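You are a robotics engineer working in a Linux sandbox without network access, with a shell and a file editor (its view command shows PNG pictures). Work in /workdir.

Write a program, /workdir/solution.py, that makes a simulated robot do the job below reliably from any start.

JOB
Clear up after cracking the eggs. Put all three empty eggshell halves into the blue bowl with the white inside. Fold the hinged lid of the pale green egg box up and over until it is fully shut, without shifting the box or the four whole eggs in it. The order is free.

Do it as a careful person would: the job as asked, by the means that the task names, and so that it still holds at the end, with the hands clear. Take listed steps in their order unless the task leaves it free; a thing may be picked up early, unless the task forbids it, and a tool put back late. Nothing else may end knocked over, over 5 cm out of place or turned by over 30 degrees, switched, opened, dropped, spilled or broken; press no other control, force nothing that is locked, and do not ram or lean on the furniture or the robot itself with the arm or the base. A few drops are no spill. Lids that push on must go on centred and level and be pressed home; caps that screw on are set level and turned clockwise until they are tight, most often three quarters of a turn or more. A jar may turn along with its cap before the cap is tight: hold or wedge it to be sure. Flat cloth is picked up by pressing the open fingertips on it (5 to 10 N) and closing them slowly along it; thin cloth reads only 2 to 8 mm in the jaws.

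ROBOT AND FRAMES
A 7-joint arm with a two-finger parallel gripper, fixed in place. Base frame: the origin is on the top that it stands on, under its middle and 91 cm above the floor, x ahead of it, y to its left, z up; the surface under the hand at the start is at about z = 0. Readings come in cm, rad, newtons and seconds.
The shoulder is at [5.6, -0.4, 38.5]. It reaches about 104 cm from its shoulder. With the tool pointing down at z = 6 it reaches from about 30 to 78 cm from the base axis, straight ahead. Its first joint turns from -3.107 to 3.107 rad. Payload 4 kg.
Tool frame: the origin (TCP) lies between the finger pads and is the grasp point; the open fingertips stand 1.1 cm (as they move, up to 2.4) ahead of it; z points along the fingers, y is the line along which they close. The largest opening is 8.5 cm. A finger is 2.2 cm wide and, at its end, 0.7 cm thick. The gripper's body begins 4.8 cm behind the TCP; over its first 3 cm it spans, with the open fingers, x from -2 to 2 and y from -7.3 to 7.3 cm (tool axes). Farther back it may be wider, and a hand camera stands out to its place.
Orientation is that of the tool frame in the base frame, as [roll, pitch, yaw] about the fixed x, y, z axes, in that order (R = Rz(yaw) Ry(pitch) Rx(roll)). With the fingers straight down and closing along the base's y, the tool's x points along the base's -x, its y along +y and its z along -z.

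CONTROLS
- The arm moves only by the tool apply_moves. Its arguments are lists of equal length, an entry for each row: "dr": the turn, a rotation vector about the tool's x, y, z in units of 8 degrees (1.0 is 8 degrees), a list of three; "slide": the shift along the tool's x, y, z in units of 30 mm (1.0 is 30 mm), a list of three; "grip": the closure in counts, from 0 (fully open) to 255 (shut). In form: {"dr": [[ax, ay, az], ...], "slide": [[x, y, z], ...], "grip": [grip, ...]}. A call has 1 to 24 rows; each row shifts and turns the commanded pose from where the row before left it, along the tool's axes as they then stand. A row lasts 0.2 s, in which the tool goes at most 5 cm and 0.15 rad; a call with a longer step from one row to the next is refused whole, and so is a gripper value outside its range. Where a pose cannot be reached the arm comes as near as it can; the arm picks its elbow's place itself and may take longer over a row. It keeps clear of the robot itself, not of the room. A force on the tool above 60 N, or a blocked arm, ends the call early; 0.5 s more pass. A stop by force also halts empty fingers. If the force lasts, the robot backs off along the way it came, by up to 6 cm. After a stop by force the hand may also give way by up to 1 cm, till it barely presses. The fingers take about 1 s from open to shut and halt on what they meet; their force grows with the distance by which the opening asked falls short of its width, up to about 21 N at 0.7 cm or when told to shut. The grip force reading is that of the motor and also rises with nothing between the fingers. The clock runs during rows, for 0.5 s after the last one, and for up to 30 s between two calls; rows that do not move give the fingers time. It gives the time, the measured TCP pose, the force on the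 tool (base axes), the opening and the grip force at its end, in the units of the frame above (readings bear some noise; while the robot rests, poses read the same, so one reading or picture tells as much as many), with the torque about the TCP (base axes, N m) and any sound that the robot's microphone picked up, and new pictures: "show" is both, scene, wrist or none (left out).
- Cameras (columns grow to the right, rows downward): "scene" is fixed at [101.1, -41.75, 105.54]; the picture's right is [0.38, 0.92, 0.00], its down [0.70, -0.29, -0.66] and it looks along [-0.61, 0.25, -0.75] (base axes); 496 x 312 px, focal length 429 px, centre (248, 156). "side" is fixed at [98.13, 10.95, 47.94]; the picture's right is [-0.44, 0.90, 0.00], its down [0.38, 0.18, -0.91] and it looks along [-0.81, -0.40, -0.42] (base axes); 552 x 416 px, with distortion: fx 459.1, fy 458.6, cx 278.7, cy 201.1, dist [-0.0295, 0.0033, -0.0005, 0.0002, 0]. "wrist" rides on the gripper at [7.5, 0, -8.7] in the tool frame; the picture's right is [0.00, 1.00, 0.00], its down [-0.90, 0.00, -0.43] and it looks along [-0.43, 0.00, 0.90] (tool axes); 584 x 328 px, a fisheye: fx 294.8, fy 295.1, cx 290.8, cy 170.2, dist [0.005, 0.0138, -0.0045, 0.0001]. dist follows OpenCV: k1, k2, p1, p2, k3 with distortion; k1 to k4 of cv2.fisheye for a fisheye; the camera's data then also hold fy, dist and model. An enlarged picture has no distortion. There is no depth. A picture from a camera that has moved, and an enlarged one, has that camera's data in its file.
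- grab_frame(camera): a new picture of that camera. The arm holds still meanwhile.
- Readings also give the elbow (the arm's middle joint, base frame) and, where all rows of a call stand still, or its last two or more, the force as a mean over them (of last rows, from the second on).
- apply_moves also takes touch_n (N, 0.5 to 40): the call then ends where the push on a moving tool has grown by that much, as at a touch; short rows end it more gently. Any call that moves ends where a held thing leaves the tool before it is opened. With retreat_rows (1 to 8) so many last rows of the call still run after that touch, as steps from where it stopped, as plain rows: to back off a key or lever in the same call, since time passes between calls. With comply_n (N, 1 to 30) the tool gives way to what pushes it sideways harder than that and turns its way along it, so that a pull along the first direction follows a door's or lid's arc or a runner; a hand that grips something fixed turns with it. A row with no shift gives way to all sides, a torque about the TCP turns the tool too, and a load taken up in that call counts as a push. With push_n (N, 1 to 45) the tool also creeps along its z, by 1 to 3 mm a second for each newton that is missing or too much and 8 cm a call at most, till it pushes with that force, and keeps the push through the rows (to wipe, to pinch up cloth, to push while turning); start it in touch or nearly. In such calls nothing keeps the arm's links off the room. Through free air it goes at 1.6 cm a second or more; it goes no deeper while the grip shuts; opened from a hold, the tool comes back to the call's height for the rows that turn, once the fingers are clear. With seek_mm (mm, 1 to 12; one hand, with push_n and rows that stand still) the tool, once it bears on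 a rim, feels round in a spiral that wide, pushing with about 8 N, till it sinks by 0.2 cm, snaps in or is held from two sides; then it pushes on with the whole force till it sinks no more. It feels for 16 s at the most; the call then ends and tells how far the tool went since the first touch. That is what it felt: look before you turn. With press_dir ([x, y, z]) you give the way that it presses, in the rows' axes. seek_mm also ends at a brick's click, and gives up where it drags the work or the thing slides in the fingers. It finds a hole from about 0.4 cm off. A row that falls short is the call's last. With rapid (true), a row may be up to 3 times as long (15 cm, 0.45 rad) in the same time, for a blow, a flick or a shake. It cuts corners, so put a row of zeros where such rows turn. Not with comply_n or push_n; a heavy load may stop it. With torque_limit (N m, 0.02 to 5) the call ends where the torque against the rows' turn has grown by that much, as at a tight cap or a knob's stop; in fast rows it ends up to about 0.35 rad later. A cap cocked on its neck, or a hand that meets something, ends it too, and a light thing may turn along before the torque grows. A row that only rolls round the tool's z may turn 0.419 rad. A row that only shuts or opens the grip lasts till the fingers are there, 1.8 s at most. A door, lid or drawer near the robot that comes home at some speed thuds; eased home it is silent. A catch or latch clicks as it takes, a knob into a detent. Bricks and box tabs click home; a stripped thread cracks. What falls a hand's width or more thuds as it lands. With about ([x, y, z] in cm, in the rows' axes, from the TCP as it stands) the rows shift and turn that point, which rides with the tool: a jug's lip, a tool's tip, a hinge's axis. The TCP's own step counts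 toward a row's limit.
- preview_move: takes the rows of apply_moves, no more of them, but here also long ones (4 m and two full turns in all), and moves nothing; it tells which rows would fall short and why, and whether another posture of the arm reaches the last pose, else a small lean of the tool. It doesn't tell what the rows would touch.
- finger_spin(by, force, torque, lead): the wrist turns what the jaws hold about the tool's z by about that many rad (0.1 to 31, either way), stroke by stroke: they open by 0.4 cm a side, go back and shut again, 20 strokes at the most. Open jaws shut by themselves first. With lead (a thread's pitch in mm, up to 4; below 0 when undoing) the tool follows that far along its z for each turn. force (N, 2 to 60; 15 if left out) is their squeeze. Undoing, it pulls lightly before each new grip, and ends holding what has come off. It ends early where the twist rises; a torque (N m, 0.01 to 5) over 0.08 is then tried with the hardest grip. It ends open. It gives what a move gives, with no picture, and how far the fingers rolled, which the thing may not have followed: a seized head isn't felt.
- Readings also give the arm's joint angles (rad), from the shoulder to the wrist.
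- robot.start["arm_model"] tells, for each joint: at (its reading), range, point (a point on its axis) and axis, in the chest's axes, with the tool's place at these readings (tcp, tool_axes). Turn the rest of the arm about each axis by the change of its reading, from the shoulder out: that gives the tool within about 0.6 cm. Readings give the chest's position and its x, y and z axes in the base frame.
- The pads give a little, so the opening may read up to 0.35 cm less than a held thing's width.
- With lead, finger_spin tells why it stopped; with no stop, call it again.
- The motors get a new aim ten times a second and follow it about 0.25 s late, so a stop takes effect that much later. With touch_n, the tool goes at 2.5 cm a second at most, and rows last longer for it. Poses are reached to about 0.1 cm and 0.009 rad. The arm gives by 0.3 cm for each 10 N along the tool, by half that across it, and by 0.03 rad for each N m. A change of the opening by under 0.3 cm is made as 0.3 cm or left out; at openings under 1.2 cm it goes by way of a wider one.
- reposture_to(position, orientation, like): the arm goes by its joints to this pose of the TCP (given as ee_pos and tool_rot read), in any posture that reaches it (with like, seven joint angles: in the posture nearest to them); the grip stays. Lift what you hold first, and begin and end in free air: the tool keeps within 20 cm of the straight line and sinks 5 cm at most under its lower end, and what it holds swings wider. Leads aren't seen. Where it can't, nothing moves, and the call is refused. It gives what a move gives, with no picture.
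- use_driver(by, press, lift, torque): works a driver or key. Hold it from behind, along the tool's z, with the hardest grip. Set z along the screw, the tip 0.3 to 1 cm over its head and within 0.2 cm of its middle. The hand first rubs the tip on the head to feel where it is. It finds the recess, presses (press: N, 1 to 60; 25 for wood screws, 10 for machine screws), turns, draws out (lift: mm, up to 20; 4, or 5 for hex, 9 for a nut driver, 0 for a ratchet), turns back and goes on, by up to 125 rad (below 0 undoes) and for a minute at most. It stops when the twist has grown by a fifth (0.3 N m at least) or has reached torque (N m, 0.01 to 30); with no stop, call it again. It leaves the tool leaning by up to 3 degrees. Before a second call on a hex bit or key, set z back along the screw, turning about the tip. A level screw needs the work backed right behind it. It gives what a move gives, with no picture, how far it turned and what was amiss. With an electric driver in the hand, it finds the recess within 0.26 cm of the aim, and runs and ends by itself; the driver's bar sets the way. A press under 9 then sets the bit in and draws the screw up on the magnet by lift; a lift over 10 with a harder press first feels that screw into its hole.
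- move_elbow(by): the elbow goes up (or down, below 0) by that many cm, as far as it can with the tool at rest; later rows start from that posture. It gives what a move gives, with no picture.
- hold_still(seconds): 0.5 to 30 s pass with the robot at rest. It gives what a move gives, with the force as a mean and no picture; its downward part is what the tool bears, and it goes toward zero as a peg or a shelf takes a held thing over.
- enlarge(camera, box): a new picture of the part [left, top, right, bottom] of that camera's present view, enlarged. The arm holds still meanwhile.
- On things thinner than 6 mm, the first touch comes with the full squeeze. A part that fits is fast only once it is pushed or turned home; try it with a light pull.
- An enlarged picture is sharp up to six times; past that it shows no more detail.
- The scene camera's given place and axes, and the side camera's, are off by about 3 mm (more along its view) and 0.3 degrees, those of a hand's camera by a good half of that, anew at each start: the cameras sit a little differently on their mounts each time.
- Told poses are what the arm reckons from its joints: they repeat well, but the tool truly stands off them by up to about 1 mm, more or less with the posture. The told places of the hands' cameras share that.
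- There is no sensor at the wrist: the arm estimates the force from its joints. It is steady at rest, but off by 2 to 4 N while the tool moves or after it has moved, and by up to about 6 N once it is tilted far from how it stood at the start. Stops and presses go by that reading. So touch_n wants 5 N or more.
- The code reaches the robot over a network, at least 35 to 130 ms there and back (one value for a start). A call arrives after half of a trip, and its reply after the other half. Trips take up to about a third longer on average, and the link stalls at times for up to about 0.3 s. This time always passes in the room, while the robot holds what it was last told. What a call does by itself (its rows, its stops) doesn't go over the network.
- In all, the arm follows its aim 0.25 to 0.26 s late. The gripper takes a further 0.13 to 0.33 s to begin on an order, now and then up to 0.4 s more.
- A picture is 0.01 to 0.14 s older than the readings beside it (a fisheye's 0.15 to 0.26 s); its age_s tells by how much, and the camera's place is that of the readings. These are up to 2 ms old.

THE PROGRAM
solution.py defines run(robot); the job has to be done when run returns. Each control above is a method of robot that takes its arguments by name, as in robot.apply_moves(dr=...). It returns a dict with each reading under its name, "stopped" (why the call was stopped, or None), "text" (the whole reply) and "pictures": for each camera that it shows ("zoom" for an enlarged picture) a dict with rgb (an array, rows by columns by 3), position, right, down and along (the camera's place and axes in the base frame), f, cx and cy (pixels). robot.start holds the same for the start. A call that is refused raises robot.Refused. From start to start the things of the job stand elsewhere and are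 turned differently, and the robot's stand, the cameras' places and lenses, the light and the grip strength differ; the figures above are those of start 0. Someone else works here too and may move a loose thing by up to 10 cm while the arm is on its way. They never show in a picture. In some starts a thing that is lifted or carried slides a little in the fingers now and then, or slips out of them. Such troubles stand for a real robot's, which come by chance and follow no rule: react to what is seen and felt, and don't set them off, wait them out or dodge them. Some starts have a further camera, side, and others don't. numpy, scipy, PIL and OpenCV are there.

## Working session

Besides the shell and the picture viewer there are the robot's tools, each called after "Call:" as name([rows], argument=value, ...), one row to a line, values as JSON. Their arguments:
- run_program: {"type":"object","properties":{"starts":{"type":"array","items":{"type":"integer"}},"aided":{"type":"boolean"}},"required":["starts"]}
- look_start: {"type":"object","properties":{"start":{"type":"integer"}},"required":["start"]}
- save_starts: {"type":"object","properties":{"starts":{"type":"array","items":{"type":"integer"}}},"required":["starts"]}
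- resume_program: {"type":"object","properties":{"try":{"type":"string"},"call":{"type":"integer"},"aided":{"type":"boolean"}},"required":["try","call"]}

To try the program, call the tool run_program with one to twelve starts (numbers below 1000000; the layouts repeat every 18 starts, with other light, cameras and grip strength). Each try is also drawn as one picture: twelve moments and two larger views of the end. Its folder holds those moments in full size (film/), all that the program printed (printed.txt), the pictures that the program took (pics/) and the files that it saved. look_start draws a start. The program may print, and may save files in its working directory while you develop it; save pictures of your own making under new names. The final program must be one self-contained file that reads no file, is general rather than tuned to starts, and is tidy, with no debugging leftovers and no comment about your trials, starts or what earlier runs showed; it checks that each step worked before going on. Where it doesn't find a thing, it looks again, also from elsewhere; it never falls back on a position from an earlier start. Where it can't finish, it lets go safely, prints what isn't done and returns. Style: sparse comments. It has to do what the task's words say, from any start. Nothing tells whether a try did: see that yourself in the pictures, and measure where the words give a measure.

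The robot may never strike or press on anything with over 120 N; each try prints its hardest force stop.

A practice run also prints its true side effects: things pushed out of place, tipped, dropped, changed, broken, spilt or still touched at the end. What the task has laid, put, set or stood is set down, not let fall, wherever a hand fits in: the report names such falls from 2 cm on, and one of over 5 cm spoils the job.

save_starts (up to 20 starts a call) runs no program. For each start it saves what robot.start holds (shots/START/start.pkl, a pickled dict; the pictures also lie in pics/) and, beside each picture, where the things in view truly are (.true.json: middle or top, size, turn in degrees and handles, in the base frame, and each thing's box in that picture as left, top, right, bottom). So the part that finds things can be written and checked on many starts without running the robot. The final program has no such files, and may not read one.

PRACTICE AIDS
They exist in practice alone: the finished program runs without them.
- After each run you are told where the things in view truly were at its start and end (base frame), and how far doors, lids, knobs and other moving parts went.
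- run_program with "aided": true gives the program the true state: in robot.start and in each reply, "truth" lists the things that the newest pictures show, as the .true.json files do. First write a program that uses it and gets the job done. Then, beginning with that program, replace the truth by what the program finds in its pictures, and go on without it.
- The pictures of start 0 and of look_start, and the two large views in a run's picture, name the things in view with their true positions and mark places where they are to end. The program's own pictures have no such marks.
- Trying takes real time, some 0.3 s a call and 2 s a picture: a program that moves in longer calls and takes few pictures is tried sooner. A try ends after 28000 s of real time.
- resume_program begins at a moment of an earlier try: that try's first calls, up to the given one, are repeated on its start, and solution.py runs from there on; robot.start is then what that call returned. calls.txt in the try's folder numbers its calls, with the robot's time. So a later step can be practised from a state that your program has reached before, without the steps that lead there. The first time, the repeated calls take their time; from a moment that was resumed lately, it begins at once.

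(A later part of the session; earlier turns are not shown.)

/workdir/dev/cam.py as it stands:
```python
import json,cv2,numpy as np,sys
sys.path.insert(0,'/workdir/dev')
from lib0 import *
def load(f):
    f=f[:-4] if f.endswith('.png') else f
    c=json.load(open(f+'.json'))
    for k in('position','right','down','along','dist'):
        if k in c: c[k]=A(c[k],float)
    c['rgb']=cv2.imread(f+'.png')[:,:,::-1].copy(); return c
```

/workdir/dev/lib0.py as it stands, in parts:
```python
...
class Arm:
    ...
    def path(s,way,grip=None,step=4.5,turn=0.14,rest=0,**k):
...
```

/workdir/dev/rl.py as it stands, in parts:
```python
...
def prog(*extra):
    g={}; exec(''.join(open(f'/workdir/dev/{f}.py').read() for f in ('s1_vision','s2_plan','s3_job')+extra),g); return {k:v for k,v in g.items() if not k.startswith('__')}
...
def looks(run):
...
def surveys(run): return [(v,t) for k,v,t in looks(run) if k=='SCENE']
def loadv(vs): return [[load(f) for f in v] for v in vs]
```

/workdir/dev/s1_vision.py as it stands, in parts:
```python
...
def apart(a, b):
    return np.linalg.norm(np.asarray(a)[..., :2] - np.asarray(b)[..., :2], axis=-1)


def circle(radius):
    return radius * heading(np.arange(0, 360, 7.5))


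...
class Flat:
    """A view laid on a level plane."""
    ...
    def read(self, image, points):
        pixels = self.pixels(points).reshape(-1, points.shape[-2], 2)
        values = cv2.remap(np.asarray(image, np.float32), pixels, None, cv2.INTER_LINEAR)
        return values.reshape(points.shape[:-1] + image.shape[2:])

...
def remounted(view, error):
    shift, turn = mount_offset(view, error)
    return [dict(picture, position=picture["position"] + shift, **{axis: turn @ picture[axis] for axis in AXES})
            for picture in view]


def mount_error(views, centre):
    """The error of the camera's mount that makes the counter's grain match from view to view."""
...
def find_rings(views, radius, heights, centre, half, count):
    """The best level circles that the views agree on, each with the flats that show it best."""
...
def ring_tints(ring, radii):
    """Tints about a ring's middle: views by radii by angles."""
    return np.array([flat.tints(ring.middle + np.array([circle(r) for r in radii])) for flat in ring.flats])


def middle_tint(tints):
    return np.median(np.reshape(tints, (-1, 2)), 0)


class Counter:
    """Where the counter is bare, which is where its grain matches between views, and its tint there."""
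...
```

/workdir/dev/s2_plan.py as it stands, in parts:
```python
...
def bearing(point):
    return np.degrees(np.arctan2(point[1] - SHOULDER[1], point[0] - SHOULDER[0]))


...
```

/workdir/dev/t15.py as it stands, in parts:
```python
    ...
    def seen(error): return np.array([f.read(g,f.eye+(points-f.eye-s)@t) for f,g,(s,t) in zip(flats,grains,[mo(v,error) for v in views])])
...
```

Call:
run_program(starts=[1019,1021,1022,9001,9005,9013], aided=true)

```text
start 1019: the program ran to its end; ended at 559 s after 468 calls; force stops 0; side effects: none; picture: runs/029_start1019/film.png
truly, at the start (base frame, cm): egg shell middle [45.8, -7.7, 3.7], turned 129.0 degrees; egg bowl middle [25.1, -21.3, 3.4], turned 6.0 degrees; egg shell middle [32.2, -8.5, 1.3], turned -108.0 degrees; egg shell middle [20.4, 1.5, 1.4], turned 144.0 degrees; egg box lid middle [39.8, -24.0, 4.1], turned to 150.0 degrees (shut 0.0, open 150.0); egg middle [53.5, -24.0, 3.2], turned -155.0 degrees; egg middle [48.5, -24.0, 3.1], turned -95.0 degrees; egg box middle [51.0, -24.0, 1.7], turned 90.0 degrees; egg middle [53.4, -29.1, 3.1], turned 85.0 degrees; egg middle [48.5, -29.1, 3.2], turned 144.0 degrees; waffle iron lid middle [55.0, 21.5, 19.5], turned to 122.0 degrees (shut 0.0, open 122.0); waffle iron plug middle [76.5, -14.7, 6.2], turned 180.0 degrees; cutting board middle [51.5, 3.8, 1.1], turned 178.0 degrees; dishcloth middle [49.8, 10.1, 2.8], its own corners [[57.8, 17.1, 2.5], [42.8, 17.8, 2.5], [42.4, 17.2, 3.1], [57.5, 16.9, 3.1]], 53% lying open; dial middle [52.0, -42.0, 4.8], turned to 0.0 degrees (shut 0.0, open 355.0)
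truly, at the end (base frame, cm): egg shell middle [23.6, -19.8, 2.3], turned 138.0 degrees; egg bowl middle [25.1, -21.3, 3.4], turned 6.0 degrees; egg shell middle [27.1, -20.8, 2.2], turned 155.0 degrees; egg shell middle [24.6, -23.9, 2.2], turned -140.0 degrees; egg box lid middle [51.0, -24.1, 5.9], turned to -0.0 degrees (shut 0.0, open 150.0); waffle iron lid middle [55.0, 21.5, 19.5], turned to 122.0 degrees (shut 0.0, open 122.0); dishcloth middle [49.8, 10.1, 2.8], its own corners [[57.8, 17.1, 2.5], [42.8, 17.8, 2.5], [42.5, 17.2, 3.1], [57.5, 16.9, 3.1]], 53% lying open; paper towel middle [32.9, 23.3, 0.0], its own corners [[38.5, 38.2, 0.0], [23.7, 36.2, 0.0], [27.3, 8.5, 0.0], [42.2, 10.5, 0.0]], 100% lying open; cutting board middle [51.5, 3.8, 1.1], turned 178.0 degrees; batter ladle middle [20.3, 23.5, 3.0], turned -90.0 degrees
truly, parts that move: egg box lid turns from 0 (shut) to 150 (open) degrees: 150 at the start, -0 to 150 on the way, -0 at the end; waffle iron lid turns from 0 (shut) to 122 (open) degrees: 122 at the start, 122 to 122 on the way, 122 at the end; dial turns from 0 (shut) to 355 (open) degrees: 0 at the start, 0 to 0 on the way, 0 at the end; cane syrup bottle flip lid turns from 0 (shut) to 150 (open) degrees: -0 at the start, -0 to -0 on the way, -0 at the end
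Looking again: the shell is not in the fingers
The shells are in the bowl and the egg box is shut.

start 1021: the program ran to its end; ended at 634 s after 551 calls; force stops 0; side effects: none; picture: runs/029_start1021/film.png
truly, at the start (base frame, cm): egg shell middle [41.4, -12.5, 3.7], turned 31.0 degrees; egg bowl middle [16.7, -26.9, 3.4], turned 70.0 degrees; egg shell middle [16.5, -11.1, 1.3], turned 18.0 degrees; egg shell middle [26.4, -5.8, 1.4], turned -172.0 degrees; egg box lid middle [34.8, -29.0, 4.1], turned to 150.0 degrees (shut 0.0, open 150.0); egg middle [48.5, -29.0, 3.2], turned -155.0 degrees; egg middle [43.5, -29.0, 3.1], turned -95.0 degrees; egg box middle [46.0, -29.0, 1.7], turned 90.0 degrees; egg middle [48.4, -34.1, 3.1], turned 85.0 degrees; waffle iron plug middle [71.5, -19.7, 6.2], turned 180.0 degrees; egg middle [43.5, -34.1, 3.2], turned 144.0 degrees; cutting board middle [46.5, -1.2, 1.1], turned 178.0 degrees; dishcloth middle [44.8, 5.1, 2.8], its own corners [[52.8, 12.1, 2.5], [37.8, 12.8, 2.5], [37.4, 12.2, 3.1], [52.5, 11.9, 3.1]], 53% lying open; waffle iron lid middle [50.0, 16.5, 19.5], turned to 122.0 degrees (shut 0.0, open 122.0); dial middle [47.0, -47.0, 4.8], turned to 0.0 degrees (shut 0.0, open 355.0); waffle iron cord middle [64.3, 2.4, 0.5]
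truly, at the end (base frame, cm): egg shell middle [16.3, -24.6, 2.3], turned -17.0 degrees; egg bowl middle [16.6, -26.9, 3.4], turned 70.0 degrees; egg shell middle [14.4, -27.6, 2.2], turned 119.0 degrees; egg shell middle [18.0, -28.6, 2.3], turned 31.0 degrees; egg box lid middle [46.0, -29.0, 5.9], turned to -0.0 degrees (shut 0.0, open 150.0); waffle iron lid middle [50.0, 16.5, 19.5], turned to 122.0 degrees (shut 0.0, open 122.0); batter bowl middle [21.5, 41.8, 4.5], turned 180.0 degrees; paper towel middle [27.9, 18.3, 0.0], its own corners [[33.5, 33.2, 0.0], [18.7, 31.2, 0.0], [22.3, 3.5, 0.0], [37.2, 5.5, 0.0]], 100% lying open; batter ladle middle [15.3, 18.5, 3.0], turned -90.0 degrees; waffle iron middle [50.0, 39.5, 4.7], turned 180.0 degrees; dishcloth middle [44.8, 5.1, 2.8], its own corners [[52.8, 12.1, 2.5], [37.8, 12.8, 2.5], [37.4, 12.2, 3.1], [52.5, 11.9, 3.1]], 53% lying open
truly, parts that move: egg box lid turns from 0 (shut) to 150 (open) degrees: 150 at the start, -0 to 150 on the way, -0 at the end; waffle iron lid turns from 0 (shut) to 122 (open) degrees: 122 at the start, 122 to 122 on the way, 122 at the end; dial turns from 0 (shut) to 355 (open) degrees: 0 at the start, 0 to 0 on the way, 0 at the end; cane syrup bottle flip lid turns from 0 (shut) to 150 (open) degrees: -0 at the start, -0 to -0 on the way, -0 at the end
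Looking again: the shell is not in the fingers
Looking again: the shell is not in the fingers
The shells are in the bowl and the egg box is shut.

start 1022: the program ran to its end; ended at 934 s after 859 calls; force stops 0; side effects: none; picture: runs/029_start1022/film.png
truly, at the start (base frame, cm): egg shell middle [48.4, -6.8, 3.7], turned -81.0 degrees; egg bowl middle [22.0, -24.0, 3.4], turned -59.0 degrees; egg shell middle [17.5, 6.6, 1.3], turned -144.0 degrees; egg shell middle [18.9, -9.6, 1.4], turned 71.0 degrees; egg box lid middle [39.8, -24.0, 4.1], turned to 150.0 degrees (shut 0.0, open 150.0); cane syrup bottle flip lid middle [20.4, -42.0, 17.1], turned to -0.0 degrees (shut 0.0, open 150.0); cane syrup bottle middle [20.5, -42.0, 8.3], turned -100.0 degrees; kitchen roll middle [24.0, -59.0, 11.5], turned 180.0 degrees; measuring jug middle [34.0, -45.0, 7.3], turned 20.0 degrees
truly, at the end (base frame, cm): egg shell middle [19.9, -23.2, 2.3], turned -80.0 degrees; egg bowl middle [22.0, -24.0, 3.4], turned -59.0 degrees; egg shell middle [25.1, -13.4, 1.4], turned 68.0 degrees; egg shell middle [23.5, -23.3, 2.3], turned -52.0 degrees; egg box lid middle [51.0, -24.0, 5.9], turned to -0.0 degrees (shut 0.0, open 150.0); waffle iron lid middle [55.0, 21.5, 19.5], turned to 122.0 degrees (shut 0.0, open 122.0); batter ladle middle [20.3, 23.5, 3.0], turned -90.0 degrees; paper towel middle [32.9, 23.3, 0.0], its own corners [[38.5, 38.2, 0.0], [23.7, 36.2, 0.0], [27.3, 8.5, 0.0], [42.2, 10.5, 0.0]], 100% lying open; batter bowl middle [26.5, 46.8, 4.5], turned 180.0 degrees; dishcloth middle [49.8, 10.1, 2.8], its own corners [[57.8, 17.1, 2.5], [42.8, 17.8, 2.5], [42.4, 17.2, 3.1], [57.5, 16.9, 3.1]], 53% lying open
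truly, parts that move: egg box lid turns from 0 (shut) to 150 (open) degrees: 150 at the start, -0 to 150 on the way, -0 at the end; cane syrup bottle flip lid turns from 0 (shut) to 150 (open) degrees: -0 at the start, -0 to -0 on the way, -0 at the end; dial turns from 0 (shut) to 355 (open) degrees: 0 at the start, 0 to 0 on the way, 0 at the end; waffle iron lid turns from 0 (shut) to 122 (open) degrees: 122 at the start, 122 to 122 on the way, 122 at the end
Looking again: the shell is not in the fingers
Looking again: the held thing left the tool; the commanded pose is now the measured one
Not done: 1 of the shells not in the bowl

start 9001: the program ran to its end; ended at 542 s after 467 calls; force stops 0; side effects: none; picture: runs/029_start9001/film.png
truly, at the start (base frame, cm): egg shell middle [46.3, -9.3, 3.7], turned 160.0 degrees; egg bowl middle [22.0, -32.0, 3.4], turned 180.0 degrees; egg shell middle [20.9, -16.3, 1.3], turned -81.0 degrees; egg shell middle [23.0, -8.4, 1.4], turned -8.0 degrees; egg box lid middle [39.8, -29.0, 4.1], turned to 150.0 degrees (shut 0.0, open 150.0); cane syrup bottle flip lid middle [20.4, -47.0, 17.1], turned to -0.0 degrees (shut 0.0, open 150.0); cane syrup bottle middle [20.5, -47.0, 8.3], turned -100.0 degrees; kitchen roll middle [24.0, -64.0, 11.5], turned 180.0 degrees; measuring jug middle [34.0, -50.0, 7.3], turned 20.0 degrees
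truly, at the end (base frame, cm): egg shell middle [22.2, -30.0, 2.4], turned -167.0 degrees; egg bowl middle [22.1, -32.2, 3.4], turned 177.0 degrees; egg shell middle [20.1, -33.1, 2.1], turned -30.0 degrees; egg shell middle [23.9, -34.1, 2.3], turned -28.0 degrees; egg box lid middle [51.0, -29.0, 5.9], turned to -0.0 degrees (shut 0.0, open 150.0); waffle iron lid middle [55.0, 16.5, 19.5], turned to 122.0 degrees (shut 0.0, open 122.0); dishcloth middle [49.8, 5.1, 2.8], its own corners [[57.8, 12.1, 2.5], [42.8, 12.8, 2.5], [42.4, 12.2, 3.1], [57.5, 11.9, 3.1]], 53% lying open; paper towel middle [32.9, 18.3, 0.0], its own corners [[38.5, 33.2, 0.0], [23.7, 31.2, 0.0], [27.3, 3.5, 0.0], [42.2, 5.5, 0.0]], 100% lying open; batter ladle middle [20.3, 18.5, 3.0], turned -90.0 degrees; cutting board middle [51.5, -1.2, 1.1], turned 178.0 degrees
truly, parts that move: egg box lid turns from 0 (shut) to 150 (open) degrees: 150 at the start, -0 to 150 on the way, -0 at the end; cane syrup bottle flip lid turns from 0 (shut) to 150 (open) degrees: -0 at the start, -0 to -0 on the way, -0 at the end; waffle iron lid turns from 0 (shut) to 122 (open) degrees: 122 at the start, 122 to 122 on the way, 122 at the end; dial turns from 0 (shut) to 355 (open) degrees: 0 at the start, 0 to 0 on the way, 0 at the end
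Looking again: the shell is not in the fingers
The shells are in the bowl and the egg box is shut.

start 9005: the program ran to its end; ended at 794 s after 735 calls; force stops 0; side effects: none; picture: runs/029_start9005/film.png
truly, at the start (base frame, cm): egg shell middle [48.4, -1.8, 3.7], turned 148.0 degrees; egg bowl middle [19.4, -23.7, 3.4], turned -161.0 degrees; egg shell middle [22.8, -9.9, 1.3], turned 59.0 degrees; egg shell middle [16.8, -2.5, 1.4], turned -150.0 degrees; egg box lid middle [39.8, -24.0, 4.1], turned to 150.0 degrees (shut 0.0, open 150.0); egg middle [48.5, -24.0, 3.1], turned -95.0 degrees; egg middle [53.5, -24.0, 3.2], turned -155.0 degrees; egg box middle [51.0, -24.0, 1.7], turned 90.0 degrees; cutting board middle [51.5, 3.8, 1.1], turned 178.0 degrees; waffle iron lid middle [55.0, 21.5, 19.5], turned to 122.0 degrees (shut 0.0, open 122.0); egg middle [48.5, -29.1, 3.2], turned 144.0 degrees; egg middle [53.4, -29.1, 3.1], turned 85.0 degrees; dishcloth middle [49.8, 10.1, 2.8], its own corners [[57.8, 17.1, 2.5], [42.8, 17.8, 2.5], [42.4, 17.2, 3.1], [57.5, 16.9, 3.1]], 53% lying open; waffle iron plug middle [76.5, -14.7, 6.2], turned 180.0 degrees; waffle iron cord middle [69.3, 7.4, 0.5]; dial middle [52.0, -42.0, 4.8], turned to 0.0 degrees (shut 0.0, open 355.0)
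truly, at the end (base frame, cm): egg shell middle [18.5, -21.4, 2.3], turned 70.0 degrees; egg bowl middle [19.4, -23.7, 3.4], turned -160.0 degrees; egg shell middle [25.7, -3.3, 1.5], turned -71.0 degrees; egg shell middle [18.1, -25.6, 2.2], turned -70.0 degrees; egg box lid middle [51.0, -24.0, 5.9], turned to -0.0 degrees (shut 0.0, open 150.0); waffle iron lid middle [55.0, 21.5, 19.5], turned to 122.0 degrees (shut 0.0, open 122.0); batter ladle middle [20.3, 23.5, 3.0], turned -90.0 degrees; paper towel middle [32.9, 23.3, 0.0], its own corners [[38.5, 38.2, 0.0], [23.7, 36.2, 0.0], [27.3, 8.5, 0.0], [42.2, 10.5, 0.0]], 100% lying open; batter bowl middle [26.5, 46.8, 4.5], turned 180.0 degrees; dishcloth middle [49.8, 10.1, 2.8], its own corners [[57.8, 17.1, 2.5], [42.8, 17.8, 2.5], [42.4, 17.2, 3.1], [57.5, 16.9, 3.1]], 53% lying open
truly, parts that move: egg box lid turns from 0 (shut) to 150 (open) degrees: 150 at the start, -0 to 150 on the way, -0 at the end; waffle iron lid turns from 0 (shut) to 122 (open) degrees: 122 at the start, 122 to 122 on the way, 122 at the end; dial turns from 0 (shut) to 355 (open) degrees: 0 at the start, 0 to 0 on the way, 0 at the end; cane syrup bottle flip lid turns from 0 (shut) to 150 (open) degrees: -0 at the start, -0 to -0 on the way, -0 at the end
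Looking again: the shell is not in the fingers
Not done: 1 of the shells not in the bowl

start 9013: the program ran to its end; ended at 563 s after 466 calls; force stops 0; side effects: none; picture: runs/029_start9013/film.png
truly, at the start (base frame, cm): egg shell middle [41.4, -12.5, 3.7], turned 31.0 degrees; egg bowl middle [16.7, -26.9, 3.4], turned 70.0 degrees; egg shell middle [16.5, -11.1, 1.3], turned 18.0 degrees; egg shell middle [26.4, -5.8, 1.4], turned -172.0 degrees; egg box lid middle [34.8, -29.0, 4.1], turned to 150.0 degrees (shut 0.0, open 150.0); egg middle [48.5, -29.0, 3.2], turned -155.0 degrees; egg middle [48.4, -34.1, 3.1], turned 85.0 degrees; egg middle [43.5, -34.1, 3.2], turned 144.0 degrees; egg middle [43.5, -29.0, 3.1], turned -95.0 degrees; egg box middle [46.0, -29.0, 1.7], turned 90.0 degrees; dial middle [47.0, -47.0, 4.8], turned to 0.0 degrees (shut 0.0, open 355.0); kitchen timer middle [47.0, -47.0, 1.7], turned -150.0 degrees; waffle iron plug middle [71.5, -19.7, 6.2], turned 180.0 degrees; measuring jug middle [29.0, -50.0, 7.3], turned 20.0 degrees; cane syrup bottle flip lid middle [15.4, -47.0, 17.1], turned to -0.0 degrees (shut 0.0, open 150.0); lid middle [44.0, -65.0, 9.5], turned -170.0 degrees
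truly, at the end (base frame, cm): egg shell middle [16.7, -25.0, 2.3], turned -114.0 degrees; egg bowl middle [16.9, -27.3, 3.4], turned 67.0 degrees; egg shell middle [18.3, -28.0, 2.1], turned -144.0 degrees; egg shell middle [14.8, -28.6, 2.3], turned -78.0 degrees; egg box lid middle [46.0, -29.0, 5.9], turned to -0.0 degrees (shut 0.0, open 150.0); waffle iron lid middle [50.0, 16.5, 19.5], turned to 122.0 degrees (shut 0.0, open 122.0); dishcloth middle [44.8, 5.1, 2.8], its own corners [[52.8, 12.1, 2.5], [37.8, 12.8, 2.5], [37.4, 12.2, 3.1], [52.5, 11.9, 3.1]], 53% lying open; paper towel middle [27.9, 18.3, 0.0], its own corners [[33.5, 33.2, 0.0], [18.7, 31.2, 0.0], [22.3, 3.5, 0.0], [37.2, 5.5, 0.0]], 100% lying open; cutting board middle [46.5, -1.2, 1.1], turned 178.0 degrees; batter ladle middle [15.3, 18.5, 3.0], turned -90.0 degrees; waffle iron middle [50.0, 39.5, 4.7], turned 180.0 degrees
truly, parts that move: egg box lid turns from 0 (shut) to 150 (open) degrees: 150 at the start, -0 to 150 on the way, -0 at the end; dial turns from 0 (shut) to 355 (open) degrees: 0 at the start, 0 to 0 on the way, 0 at the end; cane syrup bottle flip lid turns from 0 (shut) to 150 (open) degrees: -0 at the start, -0 to -0 on the way, -0 at the end; waffle iron lid turns from 0 (shut) to 122 (open) degrees: 122 at the start, 122 to 122 on the way, 122 at the end
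Looking again: the shell is not in the fingers
The shells are in the bowl and the egg box is shut.
```

```bash
cd /workdir/dev
for r in 1022 9005; do echo == $r; sed -n '/DROP/,$p' ../runs/029_start$r/log.txt | grep -E "DROP|= (inspect|SCENE|plan_grasp|find_shells)|~ egg shell|left the tool| apply 1  t.* w [0-3]" | sed -E 's/ q \[[^]]*\]//; s/ +/ /g' | cut -c1-260 | head -50; done
cat > t26.py <<'EOF'
from rl import *
globals().update(prog())
rows=[]
for a in sys.argv[1:]:
    run,c=a.split('@'); c=np.array([float(x) for x in c.split(',')]+[1.5])
    S=surveys(run); X=loadv(S[-1][0]); X.sort(key=lambda v:apart(v[0]['position'],c)); X=X[:7]; X.sort(key=lambda v:bearing(v[0]['position']))
    rows.append(np.hstack([np.clip(1.2*(np.exp(Flat(v,c,4.5,0.05,1.5).colour)-8),0,255)[::-1,:,::-1] for v in X]))
cv2.imwrite('v.png',np.vstack(rows).astype(np.uint8))
EOF
python t26.py 029_start1022@25.1,-13.4 029_start9005@25.7,-3.3
```

```text
== 1022
DROP [21.64 1.15 22.94]
257 apply 1 t 330.3 [21.64, 1.15, 22.94] F [-0.3, -0.2, 0.4] w 3.39 0.1 | 
 = find_shells [R[18.88 -9.61 2.8 ]0.82 R[27.32 -5.4 0.34]0.76 R[ 19.83 -23.03 3.86]0.75 R[ 22.14 -54.7 2.04]0.38 R[47.6 26.5 0.51]0.36 R[19.86 15.54 3.41]0.35]
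 = inspect Sh[18.94 -9.58 2.86]2.83
 = find_shells [R[27.38 -5.33 0.55]0.77]
 = inspect Sh[27.38 -5.33 0.55]0.34
 = SCENE S box B[ 45.75 -23.77 0.2 0. ] bowl [ 22.03 -23.95 6.7 ] loose [[27.38 -5.33 0.55] [18.94 -9.58 2.86]] binned [[ 19.83 -23.03 3.86]]
 = plan_grasp P[27.48 -5.35 2.6 ]z[-0.1 0.03 -0.99]
 = find_shells [R[27.48 -5.42 1.2 ]0.66]
338 apply 1 t 429.4 [27.55, -5.45, 2.69] F [-1.2, -0.7, 1.7] w 3.71 5.3 | 
 ~ egg shell [27.3 -5.4 1.3] 180
 ~ egg shell [28.3 -5.6 21.5] 180
340 repos 0 t 435.6 [27.82, -14.55, 22.87] F [-1.5, -0.1, -1.6] w 3.43 0.1 | the held thing left the tool; the commanded pose is now the measured one ['heard: thud', 'stopped: the held thing left the tool; the commanded pose is now the measured one']
 ~ egg shell [ 25.7 -13.2 1.5] 50
 ~ egg shell [17.7 -9.4 1.5] 50
 ~ egg shell [ 25.1 -13.4 1.4] 55
 = find_shells [R[ 19.84 -23.07 3.9 ]0.77 R[16.98 -9.34 1.5 ]0.64 R[ 24.5 -13.22 1.84]0.41 R[ 22.17 -54.71 2.01]0.37 R[47.64 26.5 0.45]0.36 R[19.4 15.82 2.61]0.35]
 = find_shells [R[17.07 -9.26 1.52]0.63]
 = inspect Sh[17.07 -9.26 1.52]0.62
 = find_shells [R[ 24.49 -13.17 1.69]0.45]
 = inspect None
 = find_shells []
 = inspect None
 = find_shells []
 = inspect None
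 = find_shells []
 = inspect None
 = SCENE S box B[ 45.72 -23.8 0.4 0. ] bowl [ 22.01 -23.92 6.7 ] loose [[17.07 -9.26 1.52]] binned [[ 19.84 -23.07 3.9 ]]
 = plan_grasp P[17.28 -9.44 2.56]z[-0.24 0.2 -0.95]
 = find_shells [R[17.15 -9.24 1.52]0.61]
500 apply 1 t 589.6 [17.48, -9.46, 2.66] F [-2.0, -2.6, 4.6] w 3.94 20.5 | 
 ~ egg shell [ 19.7 -11. 21.8] 57
 ~ egg shell [ 23.8 -23.2 21.8] 73
 ~ egg shell [ 23.9 -23.2 9.9] 73
 ~ egg shell [ 23.9 -23.2 3. ] 72
 ~ egg shell [ 23.5 -23.3 2.3] 55
 = find_shells [R[ 19.84 -23.03 3.8 ]0.81 R[ 23.86 -22.75 2.09]0.62 R[ 24.45 -13.2 1.77]0.43 R[47.61 26.5 0.47]0.39 R[ 22.19 -54.62 2.25]0.38 R[21.15 12.53 0.57]0.34]
 = inspect None
 = inspect None
 = inspect None
 = find_shells [R[20.95 12.92 0.04]0.35]
 = inspect None
 = SCENE S box B[ 45.72 -23.8 0.4 0. ] bowl [ 21.97 -23.95 6.7 ] loose [] binned [[ 19.84 -23.03 3.8 ] [ 23.86 -22.75 2.09]]
 = find_shells [R[ 19.9 -23.06 4. ]0.76 R[ 24.17 -22.7 3.6 ]0.65 R[ 62.98 -56.48 3.71]0.56 R[ 24.51 -13.24 1.94]0.44 R[ 22.13 -54.63 2.2 ]0.41 R[47.56 26.3 0.67]0.35]
 = find_shells []
 = inspect None
 = find_shells [R[ 24.49 -13.2 1.71]0.44]
 = inspect None
 = find_shells []
 = inspect None
== 9005
DROP [ 24.41 -10.71 23.01]
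255 apply 1 t 326.6 [24.41, -10.71, 23.01] F [-1.1, -1.0, -1.7] w 3.44 0.1 | 
 ~ egg shell [25.9 -3.2 1.5] 53
 = find_shells [R[16.81 -2.45 2.8 ]0.82 R[ 18.43 -21.28 3.74]0.78 R[24.98 -3.11 1.44]0.49 R[ 22.14 -54.53 2.3 ]0.37 R[19.8 15.51 3.25]0.36 R[47.54 26.05 0.9 ]0.36]
 = inspect Sh[16.86 -2.43 2.98]2.84
 = find_shells [R[25.03 -3.11 1.69]0.52]
 = inspect None
 = find_shells []
 = inspect None
 = find_shells []
 = inspect None
 = find_shells []
 = inspect None
 = SCENE S box B[ 45.57 -23.75 0.2 0.3 ] bowl [ 19.31 -23.5 6.7 ] loose [[16.86 -2.43 2.98]] binned [[ 18.43 -21.28 3.74]]
 = plan_grasp P[17.22 -2.51 3.3 ]z[-0.4 0.09 -0.91]
 = find_shells [R[16.76 -2.46 2.98]0.71]
 ~ egg shell [20.3 -3.3 21.3] 0
 ~ egg shell [ 18.3 -25.1 21.3] 23
 ~ egg shell [ 18.3 -25.3 9.5] 23
 ~ egg shell [ 18.4 -25.2 2.5] 22
 ~ egg shell [ 18. -25.5 2.2] 35
 = find_shells [R[ 18.42 -21.3 3.69]0.81 R[ 17.66 -25.88 3. ]0.75 R[24.98 -3.12 1.44]0.53 R[ 22.02 -54.66 2.01]0.37 R[20.07 15.79 4.05]0.37 R[47.58 26.27 0.64]0.36 R[39.8 6.79 2.24]0.34]
 = inspect None
 = inspect None
 = inspect None
 = inspect None
 = SCENE S box B[ 45.57 -23.72 -0. 0. ] bowl [ 19.25 -23.63 6.7 ] loose [] binned [[ 18.42 -21.3 3.69] [ 17.66 -25.88 3. ]]
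 = find_shells [R[ 18.4 -21.31 3.69]0.80 R[ 17.56 -25.88 2.84]0.77 R[ 62.55 -55.9 4.12]0.59 R[25.05 -3.15 1.69]0.49 R[19.76 15.78 4.25]0.46 R[ 21.97 -54.52 2.34]0.39 R[47.54 26.19 0.69]0.36]
 = find_shells []
 = inspect None
 = find_shells [R[25.01 -3.13 1.71]0.52]
 = inspect None
 = find_shells [R[20.92 12.81 0.14]0.34]
 = inspect None
 = find_shells []
 = inspect None
 = SCENE S box B[ 45.57 -23.83 0.13 0. ] bowl [ 19.33 -23.57 6.7 ] loose [] binned [[ 18.4 -21.31 3.69] [ 17.56 -25.88 2.84]]
 = find_shells [R[ 18.43 -21.3 3.71]0.82 R[ 17.56 -25.95 2.96]0.76 R[25.2 -3.81 0.4 ]0.50 R[ 22.05 -54.61 2.04]0.40 R[20.91 12.78 0.1 ]0.35]
 = find_shells [R[25.03 -3.12 1.75]0.53]
 = inspect None
 = find_shells [R[ 22.12 -54.61 2. ]0.34]
 = inspect None
 = find_shells []
 = inspect None
 = SCENE S box B[ 45.57 -23.83 0.13 0. ] bowl [ 19.3 -23.54 6.7 ] loose [] binned [[ 18.43 -21.3 3.71] [ 17.56 -25.95 2.96]]
```

View /workdir/dev/v.png

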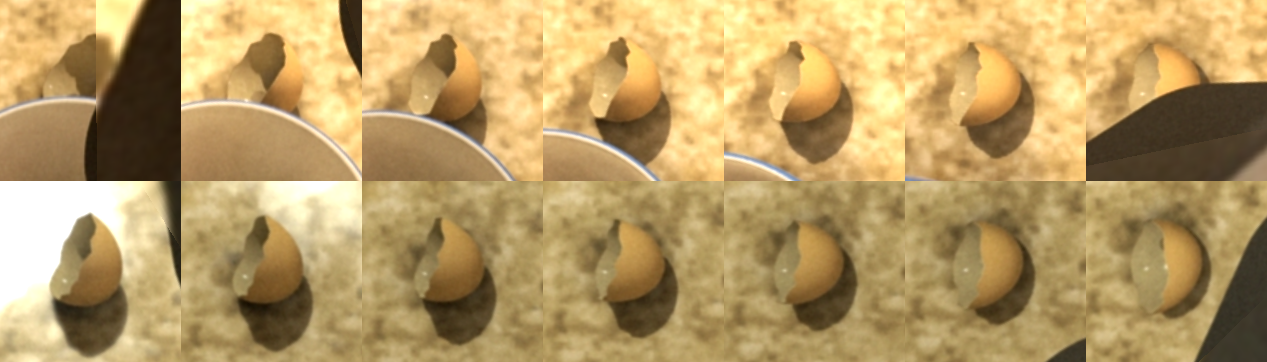

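```bash
cd /workdir/dev; cat t20.py; sed -n '/DROP/,$p' ../runs/029_start1021/log.txt | grep -E "DROP|= (plan_grasp)|~ egg shell|left the tool| apply [0-9]+ +6? t.* w [0-3]" | sed -E 's/ q \[[^]]*\]//; s/ +/ /g' | cut -c1-160 | head -24
```

```text
from rl import *
from multiprocessing import Pool
globals().update(prog())
def job(run):
    L=looks(run); e=mount_error(loadv(L[0][1]),(24,-18)); out=[]; ct=None
    for kind,vs,T in L:
        if kind=='SCENE' and ct is None: ct=Counter([remounted(v,e) for v in loadv(vs)],(24,-18),46).tint
        if kind=='find_shells' and len(vs)==5:
            V=[remounted(v,e) for v in loadv(vs)]; z=V[2][-1]; d=np.array(z['along']); c=np.array(z['position'])+d*(2.2-z['position'][2])/d[2]
            sh=[t for t in T if t['name']=='egg shell' and apart(t['centre'],c)<4.5]
            if sh and sh[0]['tilt']<5: continue
            best=None
            for r in find_rings(V,2.,np.arange(1.4,6),c,4,3):
                t=middle_tint(ring_tints(r,(.5,1,1.4)))-ct; a=ring_tints(r,np.arange(.2,2.7,.1))-ct
                b=((a[...,0]>.07)&(a[...,1]>.17)&(a[...,1]<.7)).mean((1,2))
                ok=r.middle[2]<6.2 and -.08<t[0]<.3 and -.15<t[1]<.5
                s=r.score+.5*min(b.max(),.4)
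                if ok and (best is None or s>best[0]): best=(s,r,t,b)
            if best: s,r,t,b=best; out.append(f"{run[9:]} {'T%3d d%.1f'%(sh[0]['tilt'],apart(sh[0]['centre'],r.middle)) if sh else 'F        '} {r.middle} s{r.score:.2f} b{b.max():.2f} = {s:.2f} t{t}")
    return out
if __name__=='__main__':
    R=sum(Pool(2).map(job,[os.path.basename(d) for d in sorted(glob.glob('/workdir/runs/023_*'))]),[])
    for o in sorted(R,key=lambda o:o[5]): print(o)
DROP [ 24.46 -14.1 22.93]
326 apply 1 t 404.2 [24.46, -14.1, 22.93] F [0.5, 1.1, -2.1] w 3.44 0.0 | 
 ~ egg shell [ 24.3 -14.7 1.5] 54
 = plan_grasp P[ 23.79 -15.12 2.6 ]z[-0.08 0.07 -0.99]
407 apply 1 t 496.4 [23.78, -15.01, 2.67] F [0.4, -0.1, 1.9] w 3.67 18.1 | 
408 apply 6 t 498.3 [24.54, -15.61, 23.05] F [-1.4, -0.3, -0.8] w 3.67 18.6 | 
 ~ egg shell [ 24.8 -15.3 21.9] 56
 ~ egg shell [ 19. -28.2 21.8] 59
413 apply 4 t 506.6 [19.04, -27.87, 11.09] F [0.2, -0.5, 0.7] w 3.59 18.5 | 
 ~ egg shell [ 19.1 -28.2 10. ] 65
414 apply 18 6 t 507.5 [19.05, -27.9, 10.2] F [-0.4, 0.0, -0.7] w 2.92 0.0 | stopped in row 3: the held thing left the tool; the commanded pose is now the measu
 ~ egg shell [ 14.4 -27.6 2.2] 32
 ~ egg shell [ 18. -28.9 2.3] 50
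415 apply 1 t 508.2 [19.04, -27.89, 10.83] F [0.3, -0.7, -1.4] w 3.4 0.1 | 
416 apply 17 6 t 511.2 [19.04, -27.94, 6.78] F [-0.9, -0.8, 0.4] w 3.4 0.1 | stopped in row 12: the force on the tool changed by as much as was asked; the comma
417 apply 1 t 512.0 [19.03, -27.89, 7.38] F [-0.6, 0.6, -1.0] w 3.4 0.0 | 
418 apply 9 6 t 513.3 [19.06, -28.0, 6.77] F [-0.5, -0.8, -0.3] w 3.4 0.2 | stopped in row 4: the force on the tool changed by as much as was asked; the command
419 apply 5 t 515.0 [19.04, -27.93, 22.99] F [-0.9, -1.0, -0.3] w 3.4 0.1 | 
```

```bash
cd /workdir/dev; cat > t20.py <<'EOF'
from rl import *
from multiprocessing import Pool
import pickle
globals().update(prog())
def job(run):
    L=looks(run); txt=open(f'/workdir/runs/{run}/log.txt').read()
    e=mount_error(loadv(L[0][1]),(24,-18)); out=[]; ct=None; seen=[]
    for kind,vs,T in L:
        if kind=='SCENE' and ct is None: ct=Counter([remounted(v,e) for v in loadv(vs)],(24,-18),46).tint
        if kind=='find_shells' and len(vs)==5:
            V=[remounted(v,e) for v in loadv(vs)]; z=V[2][-1]; d=np.array(z['along']); c=np.array(z['position'])+d*(2.2-z['position'][2])/d[2]
            sh=[t for t in T if t['name']=='egg shell' and apart(t['centre'],c)<4.5]
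            key=(c,sh[0]['tilt'] if sh else -1)
            if any(apart(c,k[0])<1 and k[1]==key[1] for k in seen): continue
            seen.append(key)
            for r in find_rings(V,2.,np.arange(1.4,6),c,4,3):
                out.append(dict(run=run,truth=sh[0] if sh else None,c=c,middle=r.middle,score=r.score,a=ring_tints(r,np.arange(.2,2.7,.1))-ct,
                                pic=np.clip(1.2*(np.exp(Flat(V[2],r.middle,3.5,.05,r.middle[2]).colour)-8),0,255).astype(np.uint8)))
    return out
if __name__=='__main__':
    R=sum(Pool(2).map(job,[os.path.basename(d) for d in sorted(glob.glob('/workdir/runs/02[39]_*'))],1),[])
    pickle.dump(R,open('rings.pkl','wb')); print(len(R))
EOF
time python t20.py
cat > t27.py <<'EOF'
from rl import *
import pickle,itertools
globals().update(prog())
R=pickle.load(open('rings.pkl','rb')); rows=[]; pics=[]
for k,g in itertools.groupby(R,key=lambda r:(r['run'],tuple(r['c']))):
    best=None
    for r in g:
        a=r['a']; t=middle_tint(a[:,[3,8,12]])
        m=(a[...,0]>.07)&(a[...,1]>.17)&(a[...,1]<.7); b=m.mean((1,2))
        ok=r['middle'][2]<6.2 and -.08<t[0]<.3 and -.15<t[1]<.5
        s=r['score']+.5*min(b.max(),.4)
        w=np.clip(a[:,:20].sum(-1),0,.4); ax=(w.mean((0,1))@circle(1))/48
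        if ok and (best is None or s>best[0]): best=(s,r,t,b,ax,np.clip(a[:,:20].sum(-1),0,.4).mean())
    if best:
        s,r,t,b,ax,wm=best; T=r['truth']
        if T and T['tilt']<5 and len([x for x in rows if x.startswith('T  0')])>5: continue
        rows.append(f"{'T%3d d%.1f'%(T['tilt'],apart(T['centre'],r['middle'])) if T else 'F        '} {r['run'][9:]:5} {r['middle']} s{r['score']:.2f} b{b.max():.2f}/{b.mean():.2f} = {s:.2f} w{wm:.2f} ax{np.linalg.norm(ax):.3f}")
        if T and 20<T['tilt']<150:
            p=r['pic'][...,::-1].copy(); cv2.circle(p,(70,70),40,(0,255,0),1); u=ax/np.linalg.norm(ax); cv2.line(p,(70,70),(int(70+60*u[0]),int(70+60*u[1])),(255,0,0),1); pics.append(p)
for o in sorted(rows): print(o)
pics+=[0*pics[0]]*(-len(pics)%7); cv2.imwrite('v.png',np.vstack([np.hstack(pics[i:i+7]) for i in range(0,len(pics),7)]))
EOF
python t27.py
```

```text
309
F         1010  [40.15  8.25  0.1 ] s0.33 b0.04/0.02 = 0.35 w0.03 ax0.018
F         1012  [ 31.08 -18.31   0.85] s0.61 b0.15/0.10 = 0.69 w0.11 ax0.035
F         1012  [34.37  2.45  2.09] s0.22 b0.03/0.02 = 0.24 w0.03 ax0.015
F         1015  [ 17.96 -25.98   2.85] s0.75 b0.05/0.03 = 0.77 w0.07 ax0.033
F         1015  [ 34.06 -22.35  -0.15] s0.33 b0.04/0.02 = 0.35 w0.03 ax0.018
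F         1015  [33.47  0.54 -0.15] s0.34 b0.00/0.00 = 0.34 w0.00 ax0.001
F         1016  [ 17.99 -29.22   1.01] s0.21 b0.33/0.19 = 0.38 w0.16 ax0.014
F         1016  [ 31.15 -11.78   5.  ] s0.18 b0.09/0.03 = 0.23 w0.03 ax0.010
F         1016  [ 40.27 -13.2    1.59] s0.56 b0.28/0.17 = 0.70 w0.10 ax0.056
F         1016  [17.05  4.18  4.3 ] s0.22 b0.01/0.00 = 0.22 w0.01 ax0.003
F         1016  [39.72 -2.03  2.9 ] s0.23 b0.04/0.02 = 0.25 w0.04 ax0.009
F         1016  [40.25  8.13  0.14] s0.31 b0.04/0.02 = 0.33 w0.04 ax0.024
F         1019  [ 14.71 -28.54   1.04] s0.19 b0.16/0.05 = 0.27 w0.07 ax0.026
F         1019  [ 19.79 -26.2    0.9 ] s0.24 b0.07/0.04 = 0.27 w0.09 ax0.024
F         1019  [ 32.31 -10.35   0.27] s0.62 b0.01/0.01 = 0.63 w0.08 ax0.022
F         1019  [ 32.62 -10.56   0.85] s0.56 b0.01/0.01 = 0.56 w0.08 ax0.023
F         1019  [ 36.03 -22.65   4.  ] s0.35 b0.37/0.28 = 0.54 w0.19 ax0.028
F         1019  [39.67  7.87  0.16] s0.34 b0.03/0.01 = 0.35 w0.02 ax0.011
F         1020  [17.23  4.14  4.15] s0.22 b0.00/0.00 = 0.22 w0.01 ax0.004
F         1020  [39.73 -6.1   1.19] s0.22 b0.03/0.02 = 0.23 w0.02 ax0.009
F         1021  [ 15.32 -27.24   4.4 ] s0.17 b0.08/0.06 = 0.21 w0.05 ax0.035
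F         1021  [ 15.87 -24.83   4.15] s0.26 b0.07/0.06 = 0.30 w0.11 ax0.033
F         1021  [ 17.75 -19.01   1.45] s0.40 b0.00/0.00 = 0.40 w0.02 ax0.008
F         1021  [ 27.6  -19.57   2.71] s0.25 b0.01/0.00 = 0.26 w0.01 ax0.010
F         1021  [ 37.62 -12.72   2.04] s0.28 b0.10/0.06 = 0.33 w0.08 ax0.007
F         1021  [ 38.03 -12.94   2.05] s0.30 b0.09/0.06 = 0.34 w0.08 ax0.006
F         1021  [11.19  6.01 -0.11] s0.30 b0.01/0.01 = 0.30 w0.05 ax0.026
F         1021  [14.65  0.45  0.49] s0.32 b0.00/0.00 = 0.32 w0.01 ax0.006
F         1021  [34.36  2.57  0.16] s0.21 b0.00/0.00 = 0.21 w0.03 ax0.001
F         1021  [34.8   3.23 -0.15] s0.25 b0.00/0.00 = 0.25 w0.03 ax0.002
F         1022  [ 16.58 -26.69   1.65] s0.21 b0.35/0.15 = 0.38 w0.13 ax0.018
F         1022  [ 16.78 -29.87   1.69] s0.23 b0.40/0.19 = 0.43 w0.13 ax0.013
F         1022  [ 24.09 -24.49   1.1 ] s0.42 b0.20/0.09 = 0.52 w0.08 ax0.044
F         1022  [16.93  4.24  4.41] s0.19 b0.00/0.00 = 0.19 w0.00 ax0.002
F         1022  [17.76  6.54  2.95] s0.68 b0.05/0.03 = 0.70 w0.06 ax0.028
F         1022  [17.8   4.99  0.1 ] s0.47 b0.11/0.09 = 0.53 w0.08 ax0.035
F         1022  [27.38 -5.31  0.6 ] s0.66 b0.24/0.18 = 0.78 w0.19 ax0.039
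F         1022  [39.34 -2.7   3.76] s0.29 b0.01/0.01 = 0.30 w0.01 ax0.003
F         1022  [39.58 -5.03 -0.15] s0.25 b0.02/0.01 = 0.26 w0.01 ax0.007
F         1022  [40.04  8.24  0.17] s0.30 b0.02/0.01 = 0.31 w0.02 ax0.012
F         1022  [40.13  8.03  0.04] s0.31 b0.04/0.02 = 0.33 w0.02 ax0.015
F         9001  [ 39.67 -10.09  -0.15] s0.27 b0.03/0.02 = 0.29 w0.03 ax0.009
F         9005  [ 17.19 -34.51  -0.08] s0.28 b0.03/0.02 = 0.30 w0.13 ax0.023
F         9005  [ 26.8  -19.06   2.48] s0.25 b0.01/0.00 = 0.25 w0.03 ax0.004
F         9005  [17.16 -2.42  3.09] s0.57 b0.04/0.03 = 0.58 w0.06 ax0.032
F         9005  [39.19 -4.85  2.65] s0.22 b0.02/0.01 = 0.23 w0.01 ax0.004
F         9005  [39.96  8.18  0.27] s0.32 b0.03/0.01 = 0.33 w0.02 ax0.012
F         9013  [ 37.86 -12.65   1.96] s0.30 b0.10/0.06 = 0.34 w0.08 ax0.008
F         9013  [33.92 -9.16  0.1 ] s0.31 b0.01/0.00 = 0.32 w0.02 ax0.007
T  0 d0.1 1012  [ 31.94 -16.63   2.8 ] s0.82 b0.10/0.08 = 0.88 w0.12 ax0.022
T  0 d0.2 1010  [24.25  0.42  2.57] s0.78 b0.01/0.01 = 0.78 w0.05 ax0.026
T  0 d0.2 1010  [24.25  0.43  2.65] s0.82 b0.06/0.04 = 0.85 w0.07 ax0.020
T  0 d0.2 1010  [35.59 -5.47  2.76] s0.74 b0.00/0.00 = 0.74 w0.06 ax0.030
T  0 d0.2 1012  [ 22.04 -18.95   2.55] s0.80 b0.06/0.04 = 0.83 w0.08 ax0.015
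T  0 d0.3 1010  [35.59 -5.47  2.86] s0.81 b0.05/0.04 = 0.83 w0.08 ax0.014
T 35 d0.4 1010  [24.62 -4.62  1.9 ] s0.59 b0.11/0.09 = 0.65 w0.15 ax0.038
T 35 d5.4 1022  [18.86 -9.7   2.86] s0.77 b0.05/0.04 = 0.79 w0.10 ax0.024
T 40 d0.7 1021  [ 17.78 -18.96   1.49] s0.33 b0.00/0.00 = 0.33 w0.02 ax0.008
T 55 d0.6 1022  [ 24.5  -13.17   1.69] s0.40 b0.11/0.10 = 0.45 w0.13 ax0.065
T 56 d0.5 1022  [17.04 -9.28  1.55] s0.43 b0.49/0.40 = 0.63 w0.24 ax0.081
T 56 d0.6 1012  [21.81 -4.8   1.05] s0.55 b0.23/0.14 = 0.66 w0.07 ax0.045
T 56 d0.6 1021  [ 17.38 -28.57   2.59] s0.55 b0.21/0.14 = 0.66 w0.19 ax0.024
T 56 d0.6 1021  [ 23.73 -15.06   1.94] s0.49 b0.28/0.26 = 0.63 w0.20 ax0.059
T 56 d0.7 1015  [ 13.24 -26.01   2.  ] s0.62 b0.51/0.47 = 0.82 w0.27 ax0.018
T 56 d0.7 9005  [25.03 -3.1   1.69] s0.42 b0.19/0.14 = 0.51 w0.14 ax0.073
T 56 d0.8 1010  [20.71  5.63  1.45] s0.59 b0.09/0.04 = 0.63 w0.04 ax0.015
T 57 d0.5 1019  [ 23.62 -30.99   1.96] s0.60 b0.72/0.68 = 0.80 w0.32 ax0.024
T 57 d0.5 1022  [ 33.2  -12.52   1.77] s0.53 b0.17/0.13 = 0.61 w0.10 ax0.050
T 57 d0.6 1020  [ 29.14 -13.4    1.69] s0.50 b0.50/0.29 = 0.70 w0.16 ax0.076
T 57 d0.7 9001  [ 33.27 -15.43   1.11] s0.60 b0.30/0.17 = 0.75 w0.10 ax0.050
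T 57 d7.3 1021  [26.15 -5.74  3.  ] s0.83 b0.06/0.04 = 0.86 w0.10 ax0.021
T 80 d0.9 1020  [ 27.07 -17.46   1.54] s0.48 b0.39/0.36 = 0.68 w0.22 ax0.075
T180 d0.2 1015  [ 13.76 -14.47   0.59] s0.61 b0.38/0.31 = 0.80 w0.23 ax0.042
real	1m33.216s
user	2m40.612s
sys	0m3.791s
```

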